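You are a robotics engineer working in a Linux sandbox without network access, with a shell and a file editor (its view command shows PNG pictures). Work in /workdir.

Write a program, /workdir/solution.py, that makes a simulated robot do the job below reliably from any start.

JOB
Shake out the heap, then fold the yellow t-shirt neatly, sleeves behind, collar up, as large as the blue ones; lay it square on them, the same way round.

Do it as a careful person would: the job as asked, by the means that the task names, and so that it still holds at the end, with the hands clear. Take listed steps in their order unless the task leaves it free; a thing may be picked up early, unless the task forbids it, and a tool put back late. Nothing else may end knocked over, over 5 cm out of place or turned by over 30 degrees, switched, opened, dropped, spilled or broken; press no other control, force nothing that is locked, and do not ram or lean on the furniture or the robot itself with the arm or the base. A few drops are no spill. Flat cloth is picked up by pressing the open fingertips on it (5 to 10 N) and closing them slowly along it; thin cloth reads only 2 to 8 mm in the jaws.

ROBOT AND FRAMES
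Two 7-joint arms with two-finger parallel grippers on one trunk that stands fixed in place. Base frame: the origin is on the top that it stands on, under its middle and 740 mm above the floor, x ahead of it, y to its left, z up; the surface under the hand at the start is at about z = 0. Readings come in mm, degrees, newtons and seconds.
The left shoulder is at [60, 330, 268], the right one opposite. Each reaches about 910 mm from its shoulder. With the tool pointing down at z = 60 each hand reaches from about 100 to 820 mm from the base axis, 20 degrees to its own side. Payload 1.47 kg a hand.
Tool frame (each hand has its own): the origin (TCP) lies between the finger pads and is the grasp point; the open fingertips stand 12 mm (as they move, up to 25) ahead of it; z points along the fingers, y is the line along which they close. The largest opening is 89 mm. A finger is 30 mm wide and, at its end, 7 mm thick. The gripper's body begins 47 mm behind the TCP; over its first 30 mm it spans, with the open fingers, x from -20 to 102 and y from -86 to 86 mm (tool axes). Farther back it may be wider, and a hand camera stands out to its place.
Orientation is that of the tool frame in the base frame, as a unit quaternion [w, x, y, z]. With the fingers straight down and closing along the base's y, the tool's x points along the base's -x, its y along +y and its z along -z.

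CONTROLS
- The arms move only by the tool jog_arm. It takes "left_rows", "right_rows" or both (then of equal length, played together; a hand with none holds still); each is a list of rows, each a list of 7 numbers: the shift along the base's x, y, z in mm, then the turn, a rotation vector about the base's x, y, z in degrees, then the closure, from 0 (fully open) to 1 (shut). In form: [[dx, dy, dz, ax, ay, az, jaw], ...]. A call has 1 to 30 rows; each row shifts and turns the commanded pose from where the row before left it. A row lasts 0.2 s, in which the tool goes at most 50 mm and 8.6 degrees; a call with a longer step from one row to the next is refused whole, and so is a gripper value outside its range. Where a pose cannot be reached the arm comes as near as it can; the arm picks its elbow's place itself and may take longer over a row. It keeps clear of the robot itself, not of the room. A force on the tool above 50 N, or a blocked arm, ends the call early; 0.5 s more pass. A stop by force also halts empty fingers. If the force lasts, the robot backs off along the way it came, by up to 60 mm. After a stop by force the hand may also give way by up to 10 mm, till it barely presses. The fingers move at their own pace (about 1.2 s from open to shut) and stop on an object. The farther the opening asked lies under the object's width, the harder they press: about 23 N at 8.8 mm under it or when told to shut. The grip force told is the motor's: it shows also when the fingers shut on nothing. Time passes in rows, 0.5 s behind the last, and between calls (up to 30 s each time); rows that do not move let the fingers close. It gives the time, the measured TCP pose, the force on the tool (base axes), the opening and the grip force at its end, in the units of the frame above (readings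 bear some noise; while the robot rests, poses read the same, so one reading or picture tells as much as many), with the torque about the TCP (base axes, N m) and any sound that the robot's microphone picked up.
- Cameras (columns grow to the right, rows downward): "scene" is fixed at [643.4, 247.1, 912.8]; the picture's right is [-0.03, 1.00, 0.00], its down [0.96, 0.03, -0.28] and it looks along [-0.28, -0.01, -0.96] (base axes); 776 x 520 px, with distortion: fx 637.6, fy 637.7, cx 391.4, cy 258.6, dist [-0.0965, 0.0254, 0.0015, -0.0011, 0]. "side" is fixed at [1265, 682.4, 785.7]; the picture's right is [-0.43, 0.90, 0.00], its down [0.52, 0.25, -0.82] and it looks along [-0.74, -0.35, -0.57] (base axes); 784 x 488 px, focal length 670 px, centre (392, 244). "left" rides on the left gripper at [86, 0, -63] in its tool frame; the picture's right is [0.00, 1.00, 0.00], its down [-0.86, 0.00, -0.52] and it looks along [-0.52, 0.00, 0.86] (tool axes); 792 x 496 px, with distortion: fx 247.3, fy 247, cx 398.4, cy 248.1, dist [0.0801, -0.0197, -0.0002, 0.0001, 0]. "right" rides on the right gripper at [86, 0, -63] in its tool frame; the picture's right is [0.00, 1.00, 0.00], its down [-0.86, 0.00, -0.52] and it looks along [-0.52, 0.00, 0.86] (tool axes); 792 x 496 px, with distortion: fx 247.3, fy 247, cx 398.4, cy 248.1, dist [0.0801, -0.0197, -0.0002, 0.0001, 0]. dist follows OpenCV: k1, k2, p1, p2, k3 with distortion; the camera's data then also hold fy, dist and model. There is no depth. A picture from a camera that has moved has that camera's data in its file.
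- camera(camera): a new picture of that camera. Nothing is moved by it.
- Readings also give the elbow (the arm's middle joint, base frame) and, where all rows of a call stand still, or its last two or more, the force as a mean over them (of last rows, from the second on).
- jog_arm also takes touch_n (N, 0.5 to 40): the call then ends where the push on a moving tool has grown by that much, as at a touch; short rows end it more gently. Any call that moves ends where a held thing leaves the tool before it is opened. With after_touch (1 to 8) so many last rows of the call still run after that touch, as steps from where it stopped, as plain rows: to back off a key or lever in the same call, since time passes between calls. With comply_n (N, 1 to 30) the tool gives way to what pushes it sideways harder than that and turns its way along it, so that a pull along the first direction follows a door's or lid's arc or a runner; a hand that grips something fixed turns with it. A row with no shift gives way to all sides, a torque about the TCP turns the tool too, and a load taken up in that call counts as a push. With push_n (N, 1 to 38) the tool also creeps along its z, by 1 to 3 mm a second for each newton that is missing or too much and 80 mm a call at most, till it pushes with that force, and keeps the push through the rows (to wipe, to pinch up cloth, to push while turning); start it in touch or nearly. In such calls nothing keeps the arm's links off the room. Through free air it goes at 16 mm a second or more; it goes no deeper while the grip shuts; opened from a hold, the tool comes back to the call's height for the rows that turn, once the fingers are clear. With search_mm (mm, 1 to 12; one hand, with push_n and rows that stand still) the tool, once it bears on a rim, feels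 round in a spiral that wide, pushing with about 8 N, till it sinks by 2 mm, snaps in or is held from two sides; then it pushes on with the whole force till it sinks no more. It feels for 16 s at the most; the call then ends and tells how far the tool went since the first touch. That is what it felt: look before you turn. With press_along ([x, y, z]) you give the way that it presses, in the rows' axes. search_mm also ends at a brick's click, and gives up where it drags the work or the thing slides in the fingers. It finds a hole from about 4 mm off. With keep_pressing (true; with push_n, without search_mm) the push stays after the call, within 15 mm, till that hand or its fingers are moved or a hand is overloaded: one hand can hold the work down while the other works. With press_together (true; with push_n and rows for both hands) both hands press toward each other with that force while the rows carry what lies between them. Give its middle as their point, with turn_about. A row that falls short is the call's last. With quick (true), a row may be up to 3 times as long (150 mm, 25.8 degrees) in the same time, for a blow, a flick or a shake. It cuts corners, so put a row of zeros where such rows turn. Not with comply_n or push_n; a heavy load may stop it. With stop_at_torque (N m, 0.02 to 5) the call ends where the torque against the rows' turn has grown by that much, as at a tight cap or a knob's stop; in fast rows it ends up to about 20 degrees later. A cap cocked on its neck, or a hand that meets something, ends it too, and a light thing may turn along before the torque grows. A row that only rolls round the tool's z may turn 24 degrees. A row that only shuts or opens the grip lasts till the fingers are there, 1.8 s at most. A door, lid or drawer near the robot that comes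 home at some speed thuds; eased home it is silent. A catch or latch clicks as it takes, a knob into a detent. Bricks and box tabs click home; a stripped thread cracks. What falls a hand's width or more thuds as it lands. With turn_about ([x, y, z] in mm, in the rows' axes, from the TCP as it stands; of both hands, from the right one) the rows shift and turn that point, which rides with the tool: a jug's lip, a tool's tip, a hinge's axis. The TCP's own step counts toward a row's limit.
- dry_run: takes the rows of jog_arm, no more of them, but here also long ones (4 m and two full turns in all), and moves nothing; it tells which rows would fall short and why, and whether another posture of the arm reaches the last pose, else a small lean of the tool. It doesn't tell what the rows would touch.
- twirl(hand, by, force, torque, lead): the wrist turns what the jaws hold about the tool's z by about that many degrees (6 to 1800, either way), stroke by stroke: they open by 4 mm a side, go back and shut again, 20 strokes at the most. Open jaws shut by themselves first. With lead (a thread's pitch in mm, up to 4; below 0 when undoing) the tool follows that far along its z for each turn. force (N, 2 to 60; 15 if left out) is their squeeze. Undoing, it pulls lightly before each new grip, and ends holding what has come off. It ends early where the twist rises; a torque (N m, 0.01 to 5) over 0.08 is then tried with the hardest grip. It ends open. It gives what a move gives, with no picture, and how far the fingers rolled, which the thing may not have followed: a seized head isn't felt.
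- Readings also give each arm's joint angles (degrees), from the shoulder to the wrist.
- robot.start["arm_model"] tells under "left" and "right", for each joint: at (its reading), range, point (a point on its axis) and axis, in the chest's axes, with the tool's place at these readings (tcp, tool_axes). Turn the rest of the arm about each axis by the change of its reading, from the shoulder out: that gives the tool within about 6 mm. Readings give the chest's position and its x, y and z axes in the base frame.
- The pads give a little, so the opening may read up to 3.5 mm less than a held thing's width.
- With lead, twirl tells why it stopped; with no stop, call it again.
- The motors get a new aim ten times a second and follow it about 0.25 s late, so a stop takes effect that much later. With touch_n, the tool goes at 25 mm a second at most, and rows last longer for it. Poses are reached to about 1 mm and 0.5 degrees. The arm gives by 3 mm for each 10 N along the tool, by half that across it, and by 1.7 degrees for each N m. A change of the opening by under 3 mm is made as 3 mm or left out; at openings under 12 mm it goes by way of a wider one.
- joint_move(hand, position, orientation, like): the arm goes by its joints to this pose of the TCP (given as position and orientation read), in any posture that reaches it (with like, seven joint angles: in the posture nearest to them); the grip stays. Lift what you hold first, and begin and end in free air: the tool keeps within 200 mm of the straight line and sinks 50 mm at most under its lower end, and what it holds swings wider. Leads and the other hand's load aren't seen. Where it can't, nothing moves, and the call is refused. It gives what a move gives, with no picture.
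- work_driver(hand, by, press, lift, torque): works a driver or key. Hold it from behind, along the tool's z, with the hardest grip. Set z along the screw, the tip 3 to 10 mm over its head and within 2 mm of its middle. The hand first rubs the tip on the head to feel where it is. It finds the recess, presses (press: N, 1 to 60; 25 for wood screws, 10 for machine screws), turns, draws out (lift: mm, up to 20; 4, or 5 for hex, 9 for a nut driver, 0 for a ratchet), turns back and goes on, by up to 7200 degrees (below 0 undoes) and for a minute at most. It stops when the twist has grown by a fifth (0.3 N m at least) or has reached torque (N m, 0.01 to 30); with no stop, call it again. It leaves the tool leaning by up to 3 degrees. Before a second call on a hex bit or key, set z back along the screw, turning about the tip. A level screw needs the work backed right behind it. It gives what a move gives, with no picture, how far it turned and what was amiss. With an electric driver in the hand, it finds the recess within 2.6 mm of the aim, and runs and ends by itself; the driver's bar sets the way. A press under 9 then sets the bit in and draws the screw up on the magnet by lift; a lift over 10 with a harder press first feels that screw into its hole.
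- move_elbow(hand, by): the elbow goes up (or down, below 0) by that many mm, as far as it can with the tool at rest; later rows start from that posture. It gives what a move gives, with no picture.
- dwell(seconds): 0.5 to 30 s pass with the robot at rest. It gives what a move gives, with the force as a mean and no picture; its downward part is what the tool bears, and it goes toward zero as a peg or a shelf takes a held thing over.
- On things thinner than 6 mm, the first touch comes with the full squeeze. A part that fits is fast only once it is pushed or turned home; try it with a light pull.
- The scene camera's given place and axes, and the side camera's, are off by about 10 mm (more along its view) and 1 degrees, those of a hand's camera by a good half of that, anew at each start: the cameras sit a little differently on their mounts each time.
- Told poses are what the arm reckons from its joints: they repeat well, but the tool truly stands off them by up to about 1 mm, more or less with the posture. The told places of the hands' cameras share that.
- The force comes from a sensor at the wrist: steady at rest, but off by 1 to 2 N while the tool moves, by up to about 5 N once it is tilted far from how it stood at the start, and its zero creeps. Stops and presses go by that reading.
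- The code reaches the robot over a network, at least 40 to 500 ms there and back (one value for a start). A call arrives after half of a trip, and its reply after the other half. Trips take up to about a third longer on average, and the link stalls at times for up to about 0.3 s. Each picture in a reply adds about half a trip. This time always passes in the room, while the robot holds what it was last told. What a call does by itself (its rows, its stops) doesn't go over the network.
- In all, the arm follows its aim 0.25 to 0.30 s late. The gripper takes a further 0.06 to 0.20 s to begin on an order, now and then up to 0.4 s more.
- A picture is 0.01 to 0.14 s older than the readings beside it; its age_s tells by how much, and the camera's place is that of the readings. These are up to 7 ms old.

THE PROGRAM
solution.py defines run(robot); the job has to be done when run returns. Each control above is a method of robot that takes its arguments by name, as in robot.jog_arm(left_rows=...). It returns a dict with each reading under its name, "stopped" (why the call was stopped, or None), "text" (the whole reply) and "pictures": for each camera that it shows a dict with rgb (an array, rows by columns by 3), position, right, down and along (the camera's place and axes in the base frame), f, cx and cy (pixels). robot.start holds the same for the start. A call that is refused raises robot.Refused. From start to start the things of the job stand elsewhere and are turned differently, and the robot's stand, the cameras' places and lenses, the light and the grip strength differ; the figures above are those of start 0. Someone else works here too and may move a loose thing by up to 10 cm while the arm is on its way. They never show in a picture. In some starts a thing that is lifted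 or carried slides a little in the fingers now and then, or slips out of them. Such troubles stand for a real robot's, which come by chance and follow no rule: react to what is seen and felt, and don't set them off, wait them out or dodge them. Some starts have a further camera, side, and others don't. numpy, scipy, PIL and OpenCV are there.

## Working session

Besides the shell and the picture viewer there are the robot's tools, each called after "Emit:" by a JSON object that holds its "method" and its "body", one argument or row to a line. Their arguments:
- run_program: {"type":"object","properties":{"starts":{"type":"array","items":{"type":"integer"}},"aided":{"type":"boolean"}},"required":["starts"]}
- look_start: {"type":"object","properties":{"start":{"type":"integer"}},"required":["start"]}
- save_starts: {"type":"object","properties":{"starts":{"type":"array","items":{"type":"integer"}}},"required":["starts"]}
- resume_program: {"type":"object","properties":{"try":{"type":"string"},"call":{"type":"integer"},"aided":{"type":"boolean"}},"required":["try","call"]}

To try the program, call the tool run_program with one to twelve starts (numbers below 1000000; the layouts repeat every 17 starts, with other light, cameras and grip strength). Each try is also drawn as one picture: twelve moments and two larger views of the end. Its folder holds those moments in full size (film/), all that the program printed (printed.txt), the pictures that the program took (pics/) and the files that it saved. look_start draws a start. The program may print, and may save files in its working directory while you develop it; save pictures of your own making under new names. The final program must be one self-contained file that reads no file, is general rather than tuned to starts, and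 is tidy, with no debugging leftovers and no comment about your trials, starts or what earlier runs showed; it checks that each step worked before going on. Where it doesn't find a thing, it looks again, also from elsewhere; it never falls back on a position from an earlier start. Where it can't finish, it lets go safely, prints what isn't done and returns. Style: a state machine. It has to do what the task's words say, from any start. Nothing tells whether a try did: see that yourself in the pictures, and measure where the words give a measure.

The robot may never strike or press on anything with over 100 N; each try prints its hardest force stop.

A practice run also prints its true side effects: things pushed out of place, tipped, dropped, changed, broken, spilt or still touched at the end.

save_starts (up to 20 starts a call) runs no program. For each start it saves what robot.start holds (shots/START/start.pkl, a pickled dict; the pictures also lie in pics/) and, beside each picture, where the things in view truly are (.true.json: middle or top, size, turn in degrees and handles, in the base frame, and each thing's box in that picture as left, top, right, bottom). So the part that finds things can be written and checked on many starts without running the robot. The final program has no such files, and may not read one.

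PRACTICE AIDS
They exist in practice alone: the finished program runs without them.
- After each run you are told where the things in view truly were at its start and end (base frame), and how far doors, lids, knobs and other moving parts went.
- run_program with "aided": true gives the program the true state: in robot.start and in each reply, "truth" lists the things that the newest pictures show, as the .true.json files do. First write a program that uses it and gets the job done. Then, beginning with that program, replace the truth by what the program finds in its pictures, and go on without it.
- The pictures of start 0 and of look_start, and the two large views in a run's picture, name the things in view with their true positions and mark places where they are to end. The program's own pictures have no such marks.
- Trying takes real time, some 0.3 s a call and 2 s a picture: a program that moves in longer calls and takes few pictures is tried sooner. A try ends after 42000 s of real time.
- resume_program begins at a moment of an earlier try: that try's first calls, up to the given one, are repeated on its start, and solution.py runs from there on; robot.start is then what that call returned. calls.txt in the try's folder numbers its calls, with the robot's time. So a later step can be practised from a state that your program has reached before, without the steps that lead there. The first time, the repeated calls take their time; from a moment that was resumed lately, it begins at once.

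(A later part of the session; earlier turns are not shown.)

```bash
cd /workdir; cat src/a_geom.py src/c_body.py
```

```text
import base64
import collections
import contextlib
import functools
import itertools
import re
from enum import Enum

import cv2
import numpy as np
from scipy import ndimage as ndi
from scipy.optimize import least_squares
from scipy.spatial.transform import Rotation

HANDS = ("left", "right")
UP = np.array([0.0, 0.0, 1.0])
CORNERS = np.array([(-1, -1), (1, -1), (1, 1), (-1, 1)])


class Trouble(Exception):
    """A step did not work; the state machine looks again and goes on from what it sees."""


class Slip(Trouble):
    """The cloth has left a hand."""


class NoWay(Trouble):
    """The arms cannot do a step where the shirt lies."""


class Unfinished(Exception):
    """The job cannot be finished."""


# ---------------------------------------------------------------- geometry

def other(hand):
    return "left" if hand == "right" else "right"


def by_cost(option):
    return option[0]


def first_of(options):
    """The first option that there is, or None."""
    return next(filter(None, options), None)


def norm(v):
    return np.linalg.norm(v, axis=-1)


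def unit(v):
    v = np.asarray(v, float)
    return v / np.maximum(norm(v), 1e-9)[..., None]


def heading(degrees):
    """The level unit vector at this angle from the base's x."""
    a = np.radians(degrees)
    return np.stack([np.cos(a), np.sin(a), 0 * a], -1)


def bearing(v):
    return np.degrees(np.arctan2(v[..., 1], v[..., 0]))


def wrap(degrees):
    return (degrees + 180) % 360 - 180


def at_height(p, z):
    return np.array([p[0], p[1], z], float)


def spin(rotvec):
    """Rotation matrices of rotation vectors (radians)."""
    rotvec = np.asarray(rotvec, float)
    return Rotation.from_rotvec(rotvec.reshape(-1, 3)).as_matrix().reshape(rotvec.shape + (3,))


def turn_between(a, b):
    """The rotation vectors that take frames a to frames b."""
    m = b @ np.swapaxes(a, -1, -2)
    return Rotation.from_matrix(m.reshape(-1, 3, 3)).as_rotvec().reshape(m.shape[:-1])


def tool_down(yaw, lean=0.0, toward=0.0):
    """Fingers down with the tool's x at this yaw, then leant so that they point toward a bearing."""
    x = heading(yaw)
    frame = np.stack([x, np.cross(-UP, x), 0 * x - UP], -1)
    return spin(np.radians(lean)[..., None] * np.cross(-UP, heading(toward))) @ frame


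def segment_distance(p, a, b):
    a, b = np.asarray(a, float), np.asarray(b, float)
    t = np.clip((p - a) @ (b - a) / max((b - a) @ (b - a), 1e-9), 0, 1)
    return norm(p - a - t[..., None] * (b - a))


class Frame:
    """Level axes of a shirt: up points to its collar, side to the right of that. May stand for many at once."""

    def __init__(self, origin, angle):
        self.origin, self.angle = np.asarray(origin, float) * [1, 1, 0], angle
        self.up, self.side = heading(angle), heading(angle - 90)

    def __getitem__(self, index):
        return Frame(self.origin[index], self.angle[index])

    def at(self, local):
        """The places of points given as (side, up)."""
        local = np.asarray(local, float)
        origin = self.origin if local.ndim == 1 else self.origin[..., None, :]
        return origin + local @ np.stack([self.side, self.up], -2)

    def local(self, points):
        offset = points - self.origin
        return np.stack([(offset * self.side).sum(-1), (offset * self.up).sum(-1)], -1)


class Box(Frame):
    """A folded shirt or a pile of them, with its origin in the middle; the size is width and length."""

    def __init__(self, origin, angle, size, height=0.0):
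        super().__init__(origin, angle)
        self.size, self.height = np.array(size, float), height

    def __getitem__(self, index):
        return Box(self.origin[index], self.angle[index], self.size, self.height)

    def facing(self, angle):
        """The same rectangle, with that one of its four edges up which is nearest to the angle."""
        quarters = round(wrap(angle - self.angle) / 90)
        return Box(self.origin, self.angle + 90 * quarters, np.roll(self.size, quarters), self.height)

    def toward(self, goal, share):
        """Where it is after a share of the arc to the goal, turning evenly about one point."""
        turn, chord = wrap(goal.angle - self.angle), goal.origin - self.origin
        length = norm(chord) * share * np.sinc(share * turn / 360) / np.sinc(turn / 360)
        shift = length[..., None] * heading(bearing(chord) + (share - 1) * turn / 2)
        return Box(self.origin + shift, self.angle + share * turn, self.size)

    def outside(self, points):
        beyond = np.abs(self.local(points)) - self.size / 2
        return norm(np.maximum(beyond, 0)) + np.minimum(beyond.max(-1), 0)

    def corners(self, margin=0.0):
        return self.at(CORNERS * (self.size / 2 + margin))


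class View:
    """A picture with its camera's data."""

    def __init__(self, picture):
        self.rgb = picture["rgb"]
        self.position = np.array(picture["position"], float)
        self.axes = np.array([picture["right"], picture["down"], picture["along"]], float)
        self.lens = np.array([[picture["f"], 0, picture["cx"]],
                              [0, picture.get("fy", picture["f"]), picture["cy"]], [0, 0, 1.0]])
        self.dist = np.array(picture.get("dist", np.zeros(5)), float)

    def pixels(self, local):
        """Pixels of points given in the camera's axes; far outside the picture where not in view."""
        z = np.maximum(local[..., 2], 1e-3)
        x, y = local[..., 0] / z, local[..., 1] / z
        r2 = np.minimum(x * x + y * y, 100)
        (fx, _, cx), (_, fy, cy) = self.lens[:2]
        k1, k2, p1, p2, k3 = self.dist
        gain = 1 + r2 * (k1 + r2 * (k2 + r2 * k3))
        u = fx * (x * gain + 2 * p1 * x * y + p2 * (r2 + 2 * x * x)) + cx
        v = fy * (y * gain + p1 * (r2 + 2 * y * y) + 2 * p2 * x * y) + cy
        ahead = (local[..., 2] > 1) & (r2 < 1.1 * (cx * cx + cy * cy) / fx ** 2 + 0.1)
        return np.where(ahead[..., None], np.stack([u, v], -1), -999).astype(np.float32)

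    def project(self, points):
        return self.pixels((points - self.position) @ self.axes.T)

    def holds(self, pixels):
        return ((pixels > 2) & (pixels < np.array(self.rgb.shape[1::-1]) - 3)).all(-1)


# ---------------------------------------------------------------- the controls

WIDEST = 89.0
CAMERA_PLACE = np.array([86.0, 0.0, -63.0 - TIP])
CAMERA_AXES = np.array([[0, 1, 0], [-0.857, 0, -0.515], [-0.515, 0, 0.857]])
# The outline of an open finger as its hand's camera sees it, from the middle of its pad.
FINGER_OUTLINE = np.array([(-14.8, 0.4, -18), (-14.8, 0.4, 12), (14.8, 0.4, 12), (14.8, 8.3, 12), (14.8, 8.5, -4)])


def camera_shift(view, opening):
    """How far a hand's camera sits off its told place, in its own axes, by where the dark fingers show."""
    corners = FINGER_OUTLINE + [0, opening / 2, -TIP]
    points = np.concatenate([np.linspace(a, b, 8)[1:-1] for a, b in zip(corners, corners[1:])])
    along = np.repeat(np.diff(corners, axis=0), 6, 0)
    local = (np.r_[points, points * [1, -1, 1]] - CAMERA_PLACE) @ CAMERA_AXES.T
    outward = unit(np.cross(np.r_[along, -along * [1, -1, 1]] @ CAMERA_AXES.T, local))
    shade, shift = np.log(view.rgb.mean(2, dtype=np.float32) + 10), np.zeros(3)
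    for step, reach in ((2.5, 2.5), (0.8, 1.0), (0.25, 0.6)):
        shifts = shift + step * np.array(list(itertools.product(range(-7, 8), repeat=3)))
        smooth = cv2.GaussianBlur(shade, (0, 0), reach)
        beside, on = (cv2.remap(smooth, view.pixels(local - shifts[:, None] + d * outward), None, cv2.INTER_LINEAR)
                      for d in (reach, -reach))
        contrast = np.tanh(beside - on).mean(1)
        shift = shifts[contrast.argmax()]
    return shift * (contrast.max() > 0.3)


def each(value, hand):
    return value[hand] if isinstance(value, dict) else value


class Body:
    """The robot's controls with its newest readings."""

    def __init__(self, robot):
        self.robot, self.now = robot, robot.start
        chest = np.array(robot.start["chest position"], float)
        self.arms = {hand: Arm(robot.start["arm_model"][hand], chest, hand == "left") for hand in HANDS}
        self.opening = {hand: WIDEST for hand in HANDS}
        self.camera_shifts = {hand: camera_shift(View(robot.start["pictures"][hand]), robot.start[hand + "_width"])
                              for hand in HANDS}

    def call(self, control, **arguments):
        self.now = getattr(self.robot, control)(**arguments)
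        return self.now

    def look(self, camera):
        view = View(self.robot.camera(camera=camera)["pictures"][camera])
        view.position += self.camera_shifts.get(camera, np.zeros(3)) @ view.axes
        return view

    def pose(self, hand):
        w, x, y, z = self.now[hand + "_orientation"]
        frame = Rotation.from_quat([x, y, z, w]).as_matrix()
        return self.now[hand + "_position"] + TIP * frame[:, 2], frame

    def posture(self, hand):
        return np.radians(self.now[hand + "_joint angles"])

    def spheres(self, hand):
        return self.arms[hand].spheres(self.posture(hand)[None])[0]

    def width(self, hand):
        return self.now[hand + "_width"]

    def swing(self, hand, goal, splits=3):
        """Go straight by the joints to a posture, in pieces that keep the tool near a straight line."""
        start = self.posture(hand)
        if np.abs(goal - start).max() < 0.02:
            return
        steps = np.linspace(0, 1, 13)[:, None]
        path, frames = self.arms[hand].pose(start + steps * (goal - start))
        direct = (segment_distance(path, path[0], path[-1]).max() < 150
                  and path[:, 2].min() > min(path[0, 2], path[-1, 2]) - 35)
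        if (direct or not splits) and self.arms[hand].plain(goal[None])[0]:
            x, y, z, w = Rotation.from_matrix(frames[-1]).as_quat()
            with contextlib.suppress(self.robot.Refused):
                reply = self.call("joint_move", hand=hand, position=(path[-1] - TIP * frames[-1, :, 2]).tolist(),
                                  orientation=[float(w), float(x), float(y), float(z)],
                                  like=np.degrees(goal).tolist())
                if reply["stopped"]:
                    raise Trouble(f"the {hand} arm was stopped: {reply['stopped']}")
                return
        if not splits:
            Rows(self, [hand]).to({hand: (path[-1], frames[-1])}).play()
            return
        self.swing(hand, (start + goal) / 2, splits - 1)
        if np.abs(self.posture(hand) - (start + goal) / 2).max() < 0.2:
            self.swing(hand, goal, splits - 1)


class Rows:
    """Rows for one hand or both, built from poses and then played."""

    def __init__(self, body, hands):
        self.body = body
        self.poses = {hand: body.pose(hand) for hand in hands}
        self.opening = {hand: body.opening[hand] for hand in hands}
        self.rows = {hand: [] for hand in hands}

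    def to(self, poses, speed=240.0, opening=None, least=1):
        """Go to the poses at a speed in mm/s, the jaws going evenly to an opening, or each to its own."""
        shifts = {hand: place - self.poses[hand][0] - TIP * (frame - self.poses[hand][1])[:, 2]
                  for hand, (place, frame) in poses.items()}
        turns = {hand: np.degrees(turn_between(self.poses[hand][1], poses[hand][1])) for hand in poses}
        count = max(least, *(int(np.ceil(max(norm(shifts[hand]) * 5 / speed, norm(turns[hand]) / max(8.2, speed / 30))))
                             for hand in poses))
        for hand in poses:
            goal = self.opening[hand] if opening is None else each(opening, hand)
            for gap in np.linspace(self.opening[hand], goal, count + 1)[1:]:
                self.rows[hand].append(np.r_[shifts[hand] / count, turns[hand] / count, 1 - gap / WIDEST])
            self.poses[hand], self.opening[hand] = poses[hand], goal
        return self

    def by(self, shift, speed=240.0, opening=None, least=1):
        """Shift all hands alike, or each by its own shift."""
        return self.to({hand: (place + each(shift, hand), frame) for hand, (place, frame) in self.poses.items()},
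                       speed, opening, least)

    def along(self, course, stages, speeds):
        for stage, speed in zip(stages, np.broadcast_to(speeds, len(stages))):
            self.to(course.poses(stage), speed)
        return self

    def rest(self, count):
        return self.by(np.zeros(3), least=count)

    def shortfall(self):
        """By how many mm the robot foresees that the rows would fall short."""
        with contextlib.suppress(self.body.robot.Refused):
            reply = self.body.robot.dry_run(**{hand + "_rows": np.array(rows).tolist() for hand, rows in self.rows.items()})
            return max(map(float, re.findall(r"short by ([\d.]+) mm", reply["text"])), default=0)
        return 0

    def play(self, **options):
        rows = {hand: np.array(rows) for hand, rows in self.rows.items()}
        aims = {hand: np.array(self.body.now[hand + "_position"]) for hand in rows}
        for first in range(0, len(next(iter(rows.values()))), 30):
            part = {hand: rows[hand][first:first + 30] for hand in rows}
            if any(norm(r[:, :3]).max() > 49.9 or norm(r[:, 3:6]).max() > 8.5 for r in part.values()):
                options["quick"] = True
            reply = self.body.call("jog_arm", **{hand + "_rows": part[hand].tolist() for hand in part}, **options)
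            for hand in part:
                reached = part[hand][-1, 6] == part[hand][0, 6] or not reply["stopped"]
                self.body.opening[hand] = (1 - part[hand][-1, 6]) * WIDEST if reached else self.body.width(hand)
            if "left the tool" in (reply["stopped"] or ""):
                raise Slip("the cloth has slipped out of a hand")
            if reply["stopped"] and "touch_n" not in options:
                raise Trouble(f"the move was stopped: {reply['stopped']}")
            if reply["stopped"]:
                return
            for hand in part:
                aims[hand] = aims[hand] + part[hand][:, :3].sum(0)
                if "push_n" not in options and norm(reply[hand + "_position"] - aims[hand]) > 45:
                    raise Trouble(f"the {hand} hand did not get where it was sent")
```

```bash
cd /workdir; cat src/e_moves.py
```

```text
# ---------------------------------------------------------------- moving the hands

PINCH_FORCE, TAUT = 5.0, 3.0
GIVE = 12.0                 # the hands come this much nearer again once the cloth is taut
HANDLING = 12.0             # the cost of having to take the shirt once more
DEPTH = 11.0                # how far inside an edge the middle of the jaws is set
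HOVER = 105.0
STEEPEST = 54.0             # the most that the tool may lean in a pinch


class Reach:
    """A coarse table of how hard it is for a hand to be at a place, with its best lean."""
    LEVELS = np.array([5, 140, 280, 420, 560, 700])
    LINE = np.arange(-960, 961, 40.0)

    def __init__(self, planner, hand):
        arm = planner.arms[hand]
        self.base = arm.base
        cells = np.stack(np.meshgrid(self.LINE, self.LINE, self.LEVELS, indexing="ij"), -1)
        near = (norm(cells[..., :2]) < 960) & (planner.room.on_table(cells + arm.base) > -330)
        away = cells[near]
        costs = np.full(len(away), 40.0)
        for extra, swivel in ((0, 0), (25, 0), (-25, 0), (0, 0.6), (0, -0.6), (0, 1.1), (0, -1.1)):
            hard = (costs > 2) & (norm(away) < (850 if swivel else 1200))
            low, around = away[hard, 2] < 100, bearing(away[hard])
            lean = np.minimum(easy_lean(away[hard]) + extra, np.where(low, STEEPEST, 90))
            q, miss = arm.postures(away[hard] + arm.base, tool_down(around, lean, around), swivel)
            strain = planner.strain(hand, q, miss, planner.columns[other(hand)])
            costs[hard] = np.minimum(costs[hard], strain + (lean / np.where(low, 25, 70)) ** 2 + 2 * swivel ** 2)
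        self.costs = np.full(near.shape, 40.0)
        self.costs[near] = np.minimum(costs + (np.maximum(240 - norm(away[:, :2]), 0) / 55) ** 2, 40)

    def cost(self, points):
        x, y, z = np.moveaxis(points - self.base, -1, 0)
        index = [(x - self.LINE[0]) / 40, (y - self.LINE[0]) / 40, np.interp(z, self.LEVELS, range(len(self.LEVELS)))]
        return ndi.map_coordinates(self.costs, np.reshape(index, (3, -1)), order=1, mode="nearest").reshape(x.shape)

    def path_cost(self, paths):
        """The worst cost along paths (..., stages, 3); the arm cannot sweep through the pole."""
        away = paths - self.base
        beside, beyond = away @ np.cross(UP, -self.base) > 0, away @ unit(-self.base) > norm(self.base) - 40
        swept = (beside[..., 1:] != beside[..., :-1]) & (beyond[..., 1:] | beyond[..., :-1])
        return self.cost(paths).max(-1) + 40 * swept.any(-1)

    def bones(self, points):
        """Roughly where the arm is, from the upper arm to the gripper, with its hand at these points."""
        away, shoulder = points - self.base, self.base + 268 * UP
        lean = np.radians(easy_lean(away))[..., None]
        back = np.cos(lean) * UP - np.sin(lean) * unit(away * [1, 1, 0])
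        wrist = points + 272 * back
        span = wrist - shoulder
        rise = np.sqrt(np.maximum(345 ** 2 - norm(span) ** 2 / 4, 0))[..., None]
        elbow = shoulder + 0.46 * span + rise * unit(UP - unit(span) * unit(span)[..., 2:])
        return np.stack([(shoulder + elbow) / 2, elbow, (2 * elbow + wrist) / 3, (elbow + 2 * wrist) / 3, wrist,
                         points + 170 * back, points + 70 * back], -2)


class Grip:
    """A grasp of an edge with all its layers: one finger stands on the cloth and stays there,
    the other is set down beside the cloth and sweeps the edge against the first."""

    def __init__(self, edge, outward, depth=DEPTH, play=15.0):
        self.outward, self.opening, self.play = unit(at_height(outward, 0)), 2 * depth + 12, play
        self.middle = edge - depth * self.outward
        self.held = self.middle - 0.4 * self.opening * self.outward

    def yaws(self, base):
        """The tool's yaws that close the jaws across the edge, the easier first. A tool that has to lean
        far must close across its lean instead, so that both fingers touch."""
        radial = bearing(self.held - base)
        turn = wrap(2 * (bearing(self.outward) + 90 - radial)) / 2
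        allowed = np.interp(easy_lean(self.middle - base), [3, 15, 35], [90, 45, 12])
        if allowed < 90:
            return [radial + np.clip(turn, -allowed, allowed)]
        return [radial + turn, radial + turn - np.copysign(180, turn)]

    def keys(self, yaw, base):
        pitch = min(22 + easy_lean(self.middle - base), STEEPEST)
        lean = -6 * (self.outward @ heading(yaw + 90)) * heading(yaw + 90)
        return [Key(self.middle + UP * HOVER, yaw, (12, pitch + 10, self.play + 10), lean),
                Key(self.middle, yaw, (0, pitch, self.play), lean)]


def lean_apart(keys):
    """Where two hands come close, point their fingers toward each other so that the wrists have room."""
    for rank, pair in enumerate(zip(*keys.values()) if len(keys) == 2 else ()):
        for key, partner in (pair, pair[::-1]):
            toward = (partner.position - key.position) * [1, 1, 0]
            lean = np.clip((230 - norm(toward)) / 5, 0, 18) * unit(toward)
            key.lean = key.lean + ((lean @ heading(key.yaw)) * heading(key.yaw) if rank == 1 else lean)
    return keys


Lookout = collections.namedtuple("Lookout", "cost hand posture eye seen")


class Handler:
    """Moves the hands about, looks with them, pinches cloth and lets it go."""

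    def __init__(self, body, room):
        self.body, self.room = body, room
        self.planner, self.edges = Planner(body.arms, room), TableEdges(room)
        self.rng = self.planner.rng
        self.reach = {hand: Reach(self.planner, hand) for hand in HANDS}
        self.bases = {hand: arm.base for hand, arm in body.arms.items()}
        self.tried = []         # the grips that the hands have set out for since the last pinch

    def free(self, points, over_edge=0.0, over_pile=0.0):
        """How far the points lie from the walls and the robot's feet, and from the table's edges and the pile,
        which they may overlap by so much."""
        gaps = [norm(points[..., :2] - post[:2]) - post[2] - 12 for post in self.planner.posts[:3]]
        return np.minimum.reduce(gaps + [self.room.from_walls(points), self.room.on_table(points) + over_edge,
                                         self.room.pile.outside(points) + over_pile])

    def footing(self, points, over_edge=0.0):
        """How far the points lie from where the fingers find nothing level and firm to press on."""
        return np.minimum(self.free(points, over_edge, 500), np.abs(self.room.pile.outside(points) - 3) - 17)

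    def pair_cost(self, left, right):
        """How hard it is for the two hands to go along these paths (..., stages, 3) without the arms meeting."""
        cost = np.array(self.reach["left"].path_cost(left) + self.reach["right"].path_cost(right))
        near = cost < 40
        left, right = self.reach["left"].bones(left[near]), self.reach["right"].bones(right[near])
        cost[near] += (np.maximum(175 - sphere_gaps(left, 0, right, 0).min((1, 2)), 0) / 20) ** 2
        return cost

    # ---- going about with empty hands

    def steps(self, goals):
        """Joint moves that bring the hands to these postures in turn; where they block each other, one steps aside."""
        body, planner = self.body, self.planner

        def orders():
            yield list(goals.items())
            yield list(goals.items())[::-1]
            for hand in HANDS * 3:
                busy = np.linspace(body.posture(other(hand)), goals[other(hand)], 9)
                refuge = self.aside(hand, busy, False)
                if refuge is not None:
                    yield [(hand, refuge), (other(hand), goals[other(hand)]), (hand, goals[hand])]
            for hand, last in zip(HANDS * 4, np.repeat(HANDS * 2, 2)):
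                yield [*((arm, planner.tucked(arm)) for arm in (hand, other(hand))),
                       *((arm, goals[arm]) for arm in (other(last), last))]

        for order in orders():
            stands = {hand: body.posture(hand) for hand in HANDS}
            steps = []
            for hand, goal in order:
                if np.abs(goal - stands[hand]).max() < 0.02:
                    continue
                others = body.arms[other(hand)].spheres(stands[other(hand)][None])[0]
                clear = planner.clearance(hand, goal[None], others)[0] > 4
                route = planner.route(hand, stands[hand], goal, others, HOVER) if clear else None
                if route is None:
                    break
                steps += [(hand, posture) for posture in route]
                stands[hand] = goal
            else:
                return steps
        raise Trouble("there is no free way for the arms")

    def travel(self, goals):
        """Bring empty hands to these postures, planning anew where an arm comes out otherwise than asked."""
        goals = {**{hand: self.body.posture(hand) for hand in HANDS}, **goals}
        for _ in range(4):
            for hand, posture in self.steps(goals):
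                self.body.swing(hand, posture)
                arrived = posture is goals[hand] or np.array_equal(posture, goals[hand])
                if arrived:
                    goals[hand] = self.body.posture(hand)
                if np.abs(self.body.posture(hand) - posture).max() > 0.2:
                    break
            else:
                return
        raise Trouble("the arms do not take the postures asked")

    def resting(self, hand, count):
        """Postures in which an empty hand may wait, its present one first, and their misses."""
        arm, rng = self.body.arms[hand], self.rng
        around = rng.uniform(-150, 150, count)
        places = arm.base + heading(around) * rng.uniform(220, 500, (count, 1)) + UP * rng.uniform(180, 310, (count, 1))
        q, miss = arm.postures(places, tool_down(around + rng.uniform(-60, 60, count)), rng.normal(0, 0.3, count))
        miss += 99 * ~arm.plain(q)
        q[0], miss[0] = self.body.posture(hand), 0
        return q, miss

    def aside(self, hand, postures, carrying=True):
        """A posture for an idle hand, clear of the other arm in these postures and of what hangs from it; or None."""
        arm, now = self.body.arms[hand], self.body.posture(hand)
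        q, miss = self.resting(hand, 250)
        busy = self.body.arms[other(hand)].spheres(postures)[:, 4:]
        cloth = np.array([at_height(p, z) for p in busy[:, -1] for z in np.arange(0, p[2], 130)])
        centres = arm.spheres(q)[:, 4:]
        gap = sphere_gaps(centres, RADII[4:], busy.reshape(-1, 3), np.tile(RADII[4:], len(busy))).min(1)
        brush = sphere_gaps(centres, RADII[4:], cloth, 0).min(1) if carrying else np.inf
        strain = self.planner.strain(hand, q, miss)
        cost = strain + (np.maximum(70 - gap, 0) / 20) ** 2 + (np.maximum(150 - brush, 0) / 50) ** 2 + self.effort(now, q)
        cost[0] -= 1
        best = cost.argmin()
        return q[best] if gap[best] > 20 and strain[best] < 10 else None

    @staticmethod
    def effort(start, goals):
        """How far the postures are from the start; swinging the whole arm round counts most, above all past the pole."""
        past_pole = (goals[..., 0] + 0.7 * goals[..., 2] > 1.85) != (start[0] + 0.7 * start[2] > 1.85)
        return 0.5 * np.abs(goals - start).max(-1) + 0.8 * (goals[..., 0] - start[0]) ** 2 + 4 * past_pole

    def lookout(self, hand, points, weights, others, watcher=None, plumb=False):
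        """A posture in which the hand's camera sees the most of the points, from as steeply above as can be.
        It is not to hide them from a watcher."""
        arm, count = self.body.arms[hand], 260
        middle = np.average(points, 0, weights + 1e-6)
        size = np.clip(norm(points - middle).max(), 170, 330)
        aside = self.rng.normal(size=(count, 3)) * [130, 130, 0] + (arm.base - middle) * self.rng.uniform(0, 0.7, (count, 1)) ** 2
        eyes = middle + aside * self.rng.uniform(1 - plumb, 1, (count, 1)) ** 3
        eyes[:, 2] = size * self.rng.uniform(1.15, 1.9, count).clip(260 / size, 600 / size) + 60 * plumb
        level = tool_down(bearing(eyes - arm.base) + self.rng.uniform(-130, 130, count))
        aim = unit(middle + self.rng.normal(size=(count, 3)) * [40, 40, 0] - eyes)
        pivot = np.cross(level @ unit([-0.33, 0, 0.94]), aim)
        frames = spin(unit(pivot) * np.arcsin(norm(pivot))[:, None]) @ level
        places = eyes - frames @ CAMERA_PLACE
        q, miss = arm.postures(places, frames, self.rng.normal(0, 0.3, count))
        miss += 99 * ~arm.plain(q)
        if watcher:
            # The second arm may as well stay where it is, or step aside, if it cannot see more.
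            q[:40], miss[:40] = self.resting(hand, 40)
            places[:40], frames[:40] = arm.pose(q[:40])
            eyes = places + frames @ CAMERA_PLACE
        centres = arm.spheres(q)
        local = (points - eyes[:, None]) @ frames @ CAMERA_AXES.T
        seen = (np.abs(local[..., 0]) < 1.35 * local[..., 2]) & (np.abs(local[..., 1]) < 0.9 * local[..., 2])
        seen &= unhidden(eyes, points, own_blinds(centres, places, frames))
        seen &= unhidden(eyes, points, np.r_[POLE_SPHERES, with_radii(others, RADII + 12)])
        steep = np.abs(unit(eyes[:, None] - points)[..., 2])
        strain = self.planner.strain(hand, q, miss, others)
        cost = (strain + 100 * (strain > 5) + 0.5 * self.effort(self.body.posture(hand), q) + 30 * (places[:, 2] < 175)
                + 12 * (1 - seen * steep ** 1.5) @ weights + plumb * (norm((eyes - middle)[:, :2]) / 12 + 40 * (~seen).mean(1)))
        if watcher:
            cost += 40 * (~unhidden(np.tile(watcher.eye, (count, 1)), points, with_radii(centres, RADII + 20))).mean(1)
        best = cost.argmin()
        return Lookout(cost[best], hand, q[best], eyes[best], seen[best])

    def vantage(self, points, plumb=False):
        """The better lookout of the two hands."""
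        weights = np.full(len(points), 1 / len(points))
        return min(self.lookout(hand, points, weights, self.planner.columns[other(hand)], plumb=plumb) for hand in HANDS)

    def view(self, camera):
        """A new picture, with the spheres that may hide things in it."""
        view = self.body.look(camera)
        view.blinds = np.concatenate([POLE_SPHERES] + [
            own_blinds(self.body.spheres(hand), *self.body.pose(hand)) if hand == camera
            else with_radii(self.body.spheres(hand), RADII + 14) for hand in HANDS])
        if camera in HANDS:
            self.edges.add(view)
        return view

    def survey(self, points, vantage=None):
        """Views of the points from both hands and from the scene camera, the best first.
        Where one hand's vantage is given, the other hand only keeps out of its way."""
        points = points[self.rng.permutation(len(points))[:90]]
        for _ in range(5):
            first = vantage or self.vantage(points)
            weights = np.zeros(len(points)) if vantage else (6 - 5 * first.seen) / (6 - 5 * first.seen).sum()
            others = self.body.arms[first.hand].spheres(first.posture[None])[0]
            second = self.lookout(other(first.hand), points, weights, others, first)
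            if second.cost < 100:
                self.travel({second.hand: second.posture, first.hand: first.posture})
                return [self.view(camera) for camera in (first.hand, second.hand, "scene")]
        raise Trouble("the hands find no place to look from")

    # ---- pinching and carrying

    def hands_for(self, grips):
        """Ways to give one grip or two to the hands: the easier first, with its cost."""
        places = np.array([[grip.middle] for grip in grips])
        if len(grips) == 1:
            ways = [(self.reach[hand].path_cost(places[0]), {hand: grips[0]}) for hand in HANDS]
        else:
            ways = zip(self.pair_cost(places, places[::-1]), (dict(zip(HANDS, grips)), dict(zip(HANDS, grips[::-1]))))
        return sorted((way for way in ways if way[0] < 38 and self.failures(way[1]) < 3), key=by_cost)

    def failures(self, grips):
        return sum(all(hand in grips and norm(grips[hand].middle - grip.middle) < 30 for hand, grip in tried.items())
                   for tried in self.tried)

    def plan(self, grips, design):
        """The best course that begins with these grips, or None.
        The design gives the keys after the pinch from a hand's name and its yaw there."""
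        drafts = []
        for yaws in itertools.product(*(grip.yaws(self.bases[hand]) for hand, grip in grips.items())):
            keys = {hand: grips[hand].keys(yaw, self.bases[hand]) + design(hand, yaw) for hand, yaw in zip(grips, yaws)}
            drafts.append(Course(self.planner, lean_apart(keys)).draft())
        drafts.sort(key=lambda course: course.cost)
        for done, course in enumerate(drafts[:3], 1):
            if course.polish().strain < 3 * done:
                break
        for course in sorted(drafts, key=lambda course: course.cost):
            if course.strain < 10 and course.prove():
                course.grips = grips
                self.planner.known[len(course.play)].append(course.settled)
                return course
        return None

    def approach(self, course):
        """Bring the hands to the course's first key, and an idle one out of the way."""
        self.tried.append(course.grips)
        goals = {hand: postures[0] for hand, postures in course.postures.items()}
        if len(goals) == 1:
            hand, = goals
            goals = {other(hand): self.aside(other(hand), course.postures[hand]), **goals}
            if goals[other(hand)] is None:
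                raise Trouble("there is no place for the idle arm")
        self.travel(goals)
        self.check_course(course, 0)
        if Rows(self.body, course.hands).along(course, range(1, course.count), 1e5).shortfall() > 12:
            raise Trouble("the robot foresees that its arms would fall short")

    def check_course(self, course, key):
        if not course.go_on(key, {hand: self.body.posture(hand) for hand in course.hands}):
            raise Trouble("the arms cannot go on from the postures they took")

    def pinch(self, course):
        """Come down to the course's second key, press lightly and shut the jaws."""
        grips, self.tried = course.grips, []
        down, openings = course.poses(1), {hand: grip.opening for hand, grip in grips.items()}
        near = {hand: (place + (sag(frame, openings[hand]) - sag(frame, 8.0)) * UP, frame)
                for hand, (place, frame) in down.items()}
        above = {hand: (place + 25 * UP, frame) for hand, (place, frame) in near.items()}
        Rows(self.body, grips).to(above, 150, openings, 3).to(near, 125).play()
        inward = {hand: frame[:, 1] * (frame[:, 1] @ (grips[hand].held - grips[hand].middle)) * [1, 1, 0]
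                  for hand, (_, frame) in down.items()}
        Rows(self.body, grips).rest(3).by(inward, opening=0.0).play(push_n=PINCH_FORCE, press_along=[0, 0, -1])

    def holding(self, least=1.0):
        """The hands that have at least so much cloth between shut jaws."""
        return [hand for hand in HANDS if self.body.opening[hand] < 1 and self.body.width(hand) > least]

    def move(self, course, stages, speeds):
        """Go through stages of the course with the cloth."""
        held = self.holding()
        Rows(self.body, course.hands).along(course, stages, speeds).play()
        if self.holding() != held:
            raise Slip("the cloth is no longer in the jaws")

    def carry(self, course, stages, speeds, homeward=False):
        """Move folded cloth. If it slips from one hand, the other lays it down all the same:
        at the course's end or, if homeward, where it was taken. Arms that get stuck take it back too."""
        try:
            self.move(course, stages, speeds)
        except Trouble as trouble:
            if self.holding():
                homeward = homeward or not isinstance(trouble, Slip)
                now = min(np.arange(1, max(stages) + 0.1, 0.25), key=lambda stage: sum(
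                    norm(place - self.body.pose(hand)[0]) for hand, (place, _) in course.poses(stage).items()))
                rest = [now, *(range(int(now), 1, -1) if homeward else range(int(now) + 1, course.count - 2))]
                Rows(self.body, course.hands).along(course, rest, 300).play()
                self.let_go(course, *((0.8, 0) if homeward else ()))
            raise

    def stretch(self, course, key):
        """Move the hands apart to a key's span, or till the cloth is taut, and narrow the rest of the course by as much."""
        wanted, rows = course.poses(key), Rows(self.body, HANDS)
        line = wanted["left"][0] - wanted["right"][0]
        ends = {hand: wanted[hand][0] + unit(line) * side * GIVE / 2 for hand, side in zip(HANDS, (1, -1))}
        rows.by({hand: ends[hand] - self.body.pose(hand)[0] for hand in HANDS}, 50).play(touch_n=TAUT)
        short = norm(line) + GIVE - norm(self.body.pose("left")[0] - self.body.pose("right")[0])
        course.widen(-short)
        self.check_course(course, key)

    def let_go(self, course, *stages):
        """Open a little, stroke the pinched cloth flat on the way to the last key but one, and leave by the last."""
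        stroke, leave = (course.poses(stage) for stage in stages or (course.count - 2, course.count - 1))
        gap = max(self.body.width(hand) for hand in course.hands) + 20
        rise = {hand: (sag(frame, gap + 6) - sag(frame, 0) + 0.5) * UP for hand, (_, frame) in stroke.items()}
        (Rows(self.body, course.hands).by(rise, opening=gap, least=2)
         .to({hand: (place + rise[hand], frame) for hand, (place, frame) in stroke.items()}, 120)
         .to(leave, 250, WIDEST).play())

    def let_go_anywhere(self):
        """After a trouble: lower what hangs from the hands, well inside the table's edges, open them and rise clear."""
        body, held = self.body, self.holding()
        places = np.array([body.pose(hand)[0] for hand in held])
        if held and places[:, 2].min() > HOVER + 20:
            shifts = np.concatenate([np.linspace(0, self.room_for(held, 240 * way), 5) for way in heading(np.arange(0, 360, 30))])
            inside = np.minimum(self.free(places.mean(0) + shifts, 0, 80), 190)
            Rows(body, held).by(shifts[(inside - norm(shifts) / 8).argmax()] + UP).play()
            Rows(body, held).by(self.room_for(held, (HOVER - places[:, 2].min()) * UP) + UP).play()
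        busy = [hand for hand in HANDS if body.opening[hand] < WIDEST - 5 or body.pose(hand)[0][2] < HOVER - 15]
        if busy:
            Rows(body, busy).by(2 * UP, opening={hand: max(body.opening[hand], 40) for hand in busy}, least=3).play()
            up = {hand: self.room_for([hand], max(HOVER + 20 - body.pose(hand)[0][2], 0) * UP) + UP for hand in busy}
            Rows(body, busy).by(up, 150).by(2 * UP, opening=WIDEST, least=2).play()

    def room_for(self, hands, shift):
        """As much of a shift of these hands as their arms have room for."""
        arms, q, misses = self.body.arms, {hand: self.body.posture(hand)[None] for hand in HANDS}, {}
        poses, strains = {hand: arms[hand].pose(q[hand]) for hand in hands}, []
        for eighths in range(9):
            for hand, (place, frame) in poses.items():
                q[hand], misses[hand] = arms[hand].follow(q[hand], place + eighths / 8 * shift, frame, 3)
            strains.append(max(self.planner.strain(hand, q[hand], misses[hand], arms[other(hand)].spheres(q[other(hand)])[0])[0]
                               for hand in hands))
            if strains[-1] > max(strains[0] + 2, 12):
                return (eighths - 1) / 8 * shift
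        return shift
```

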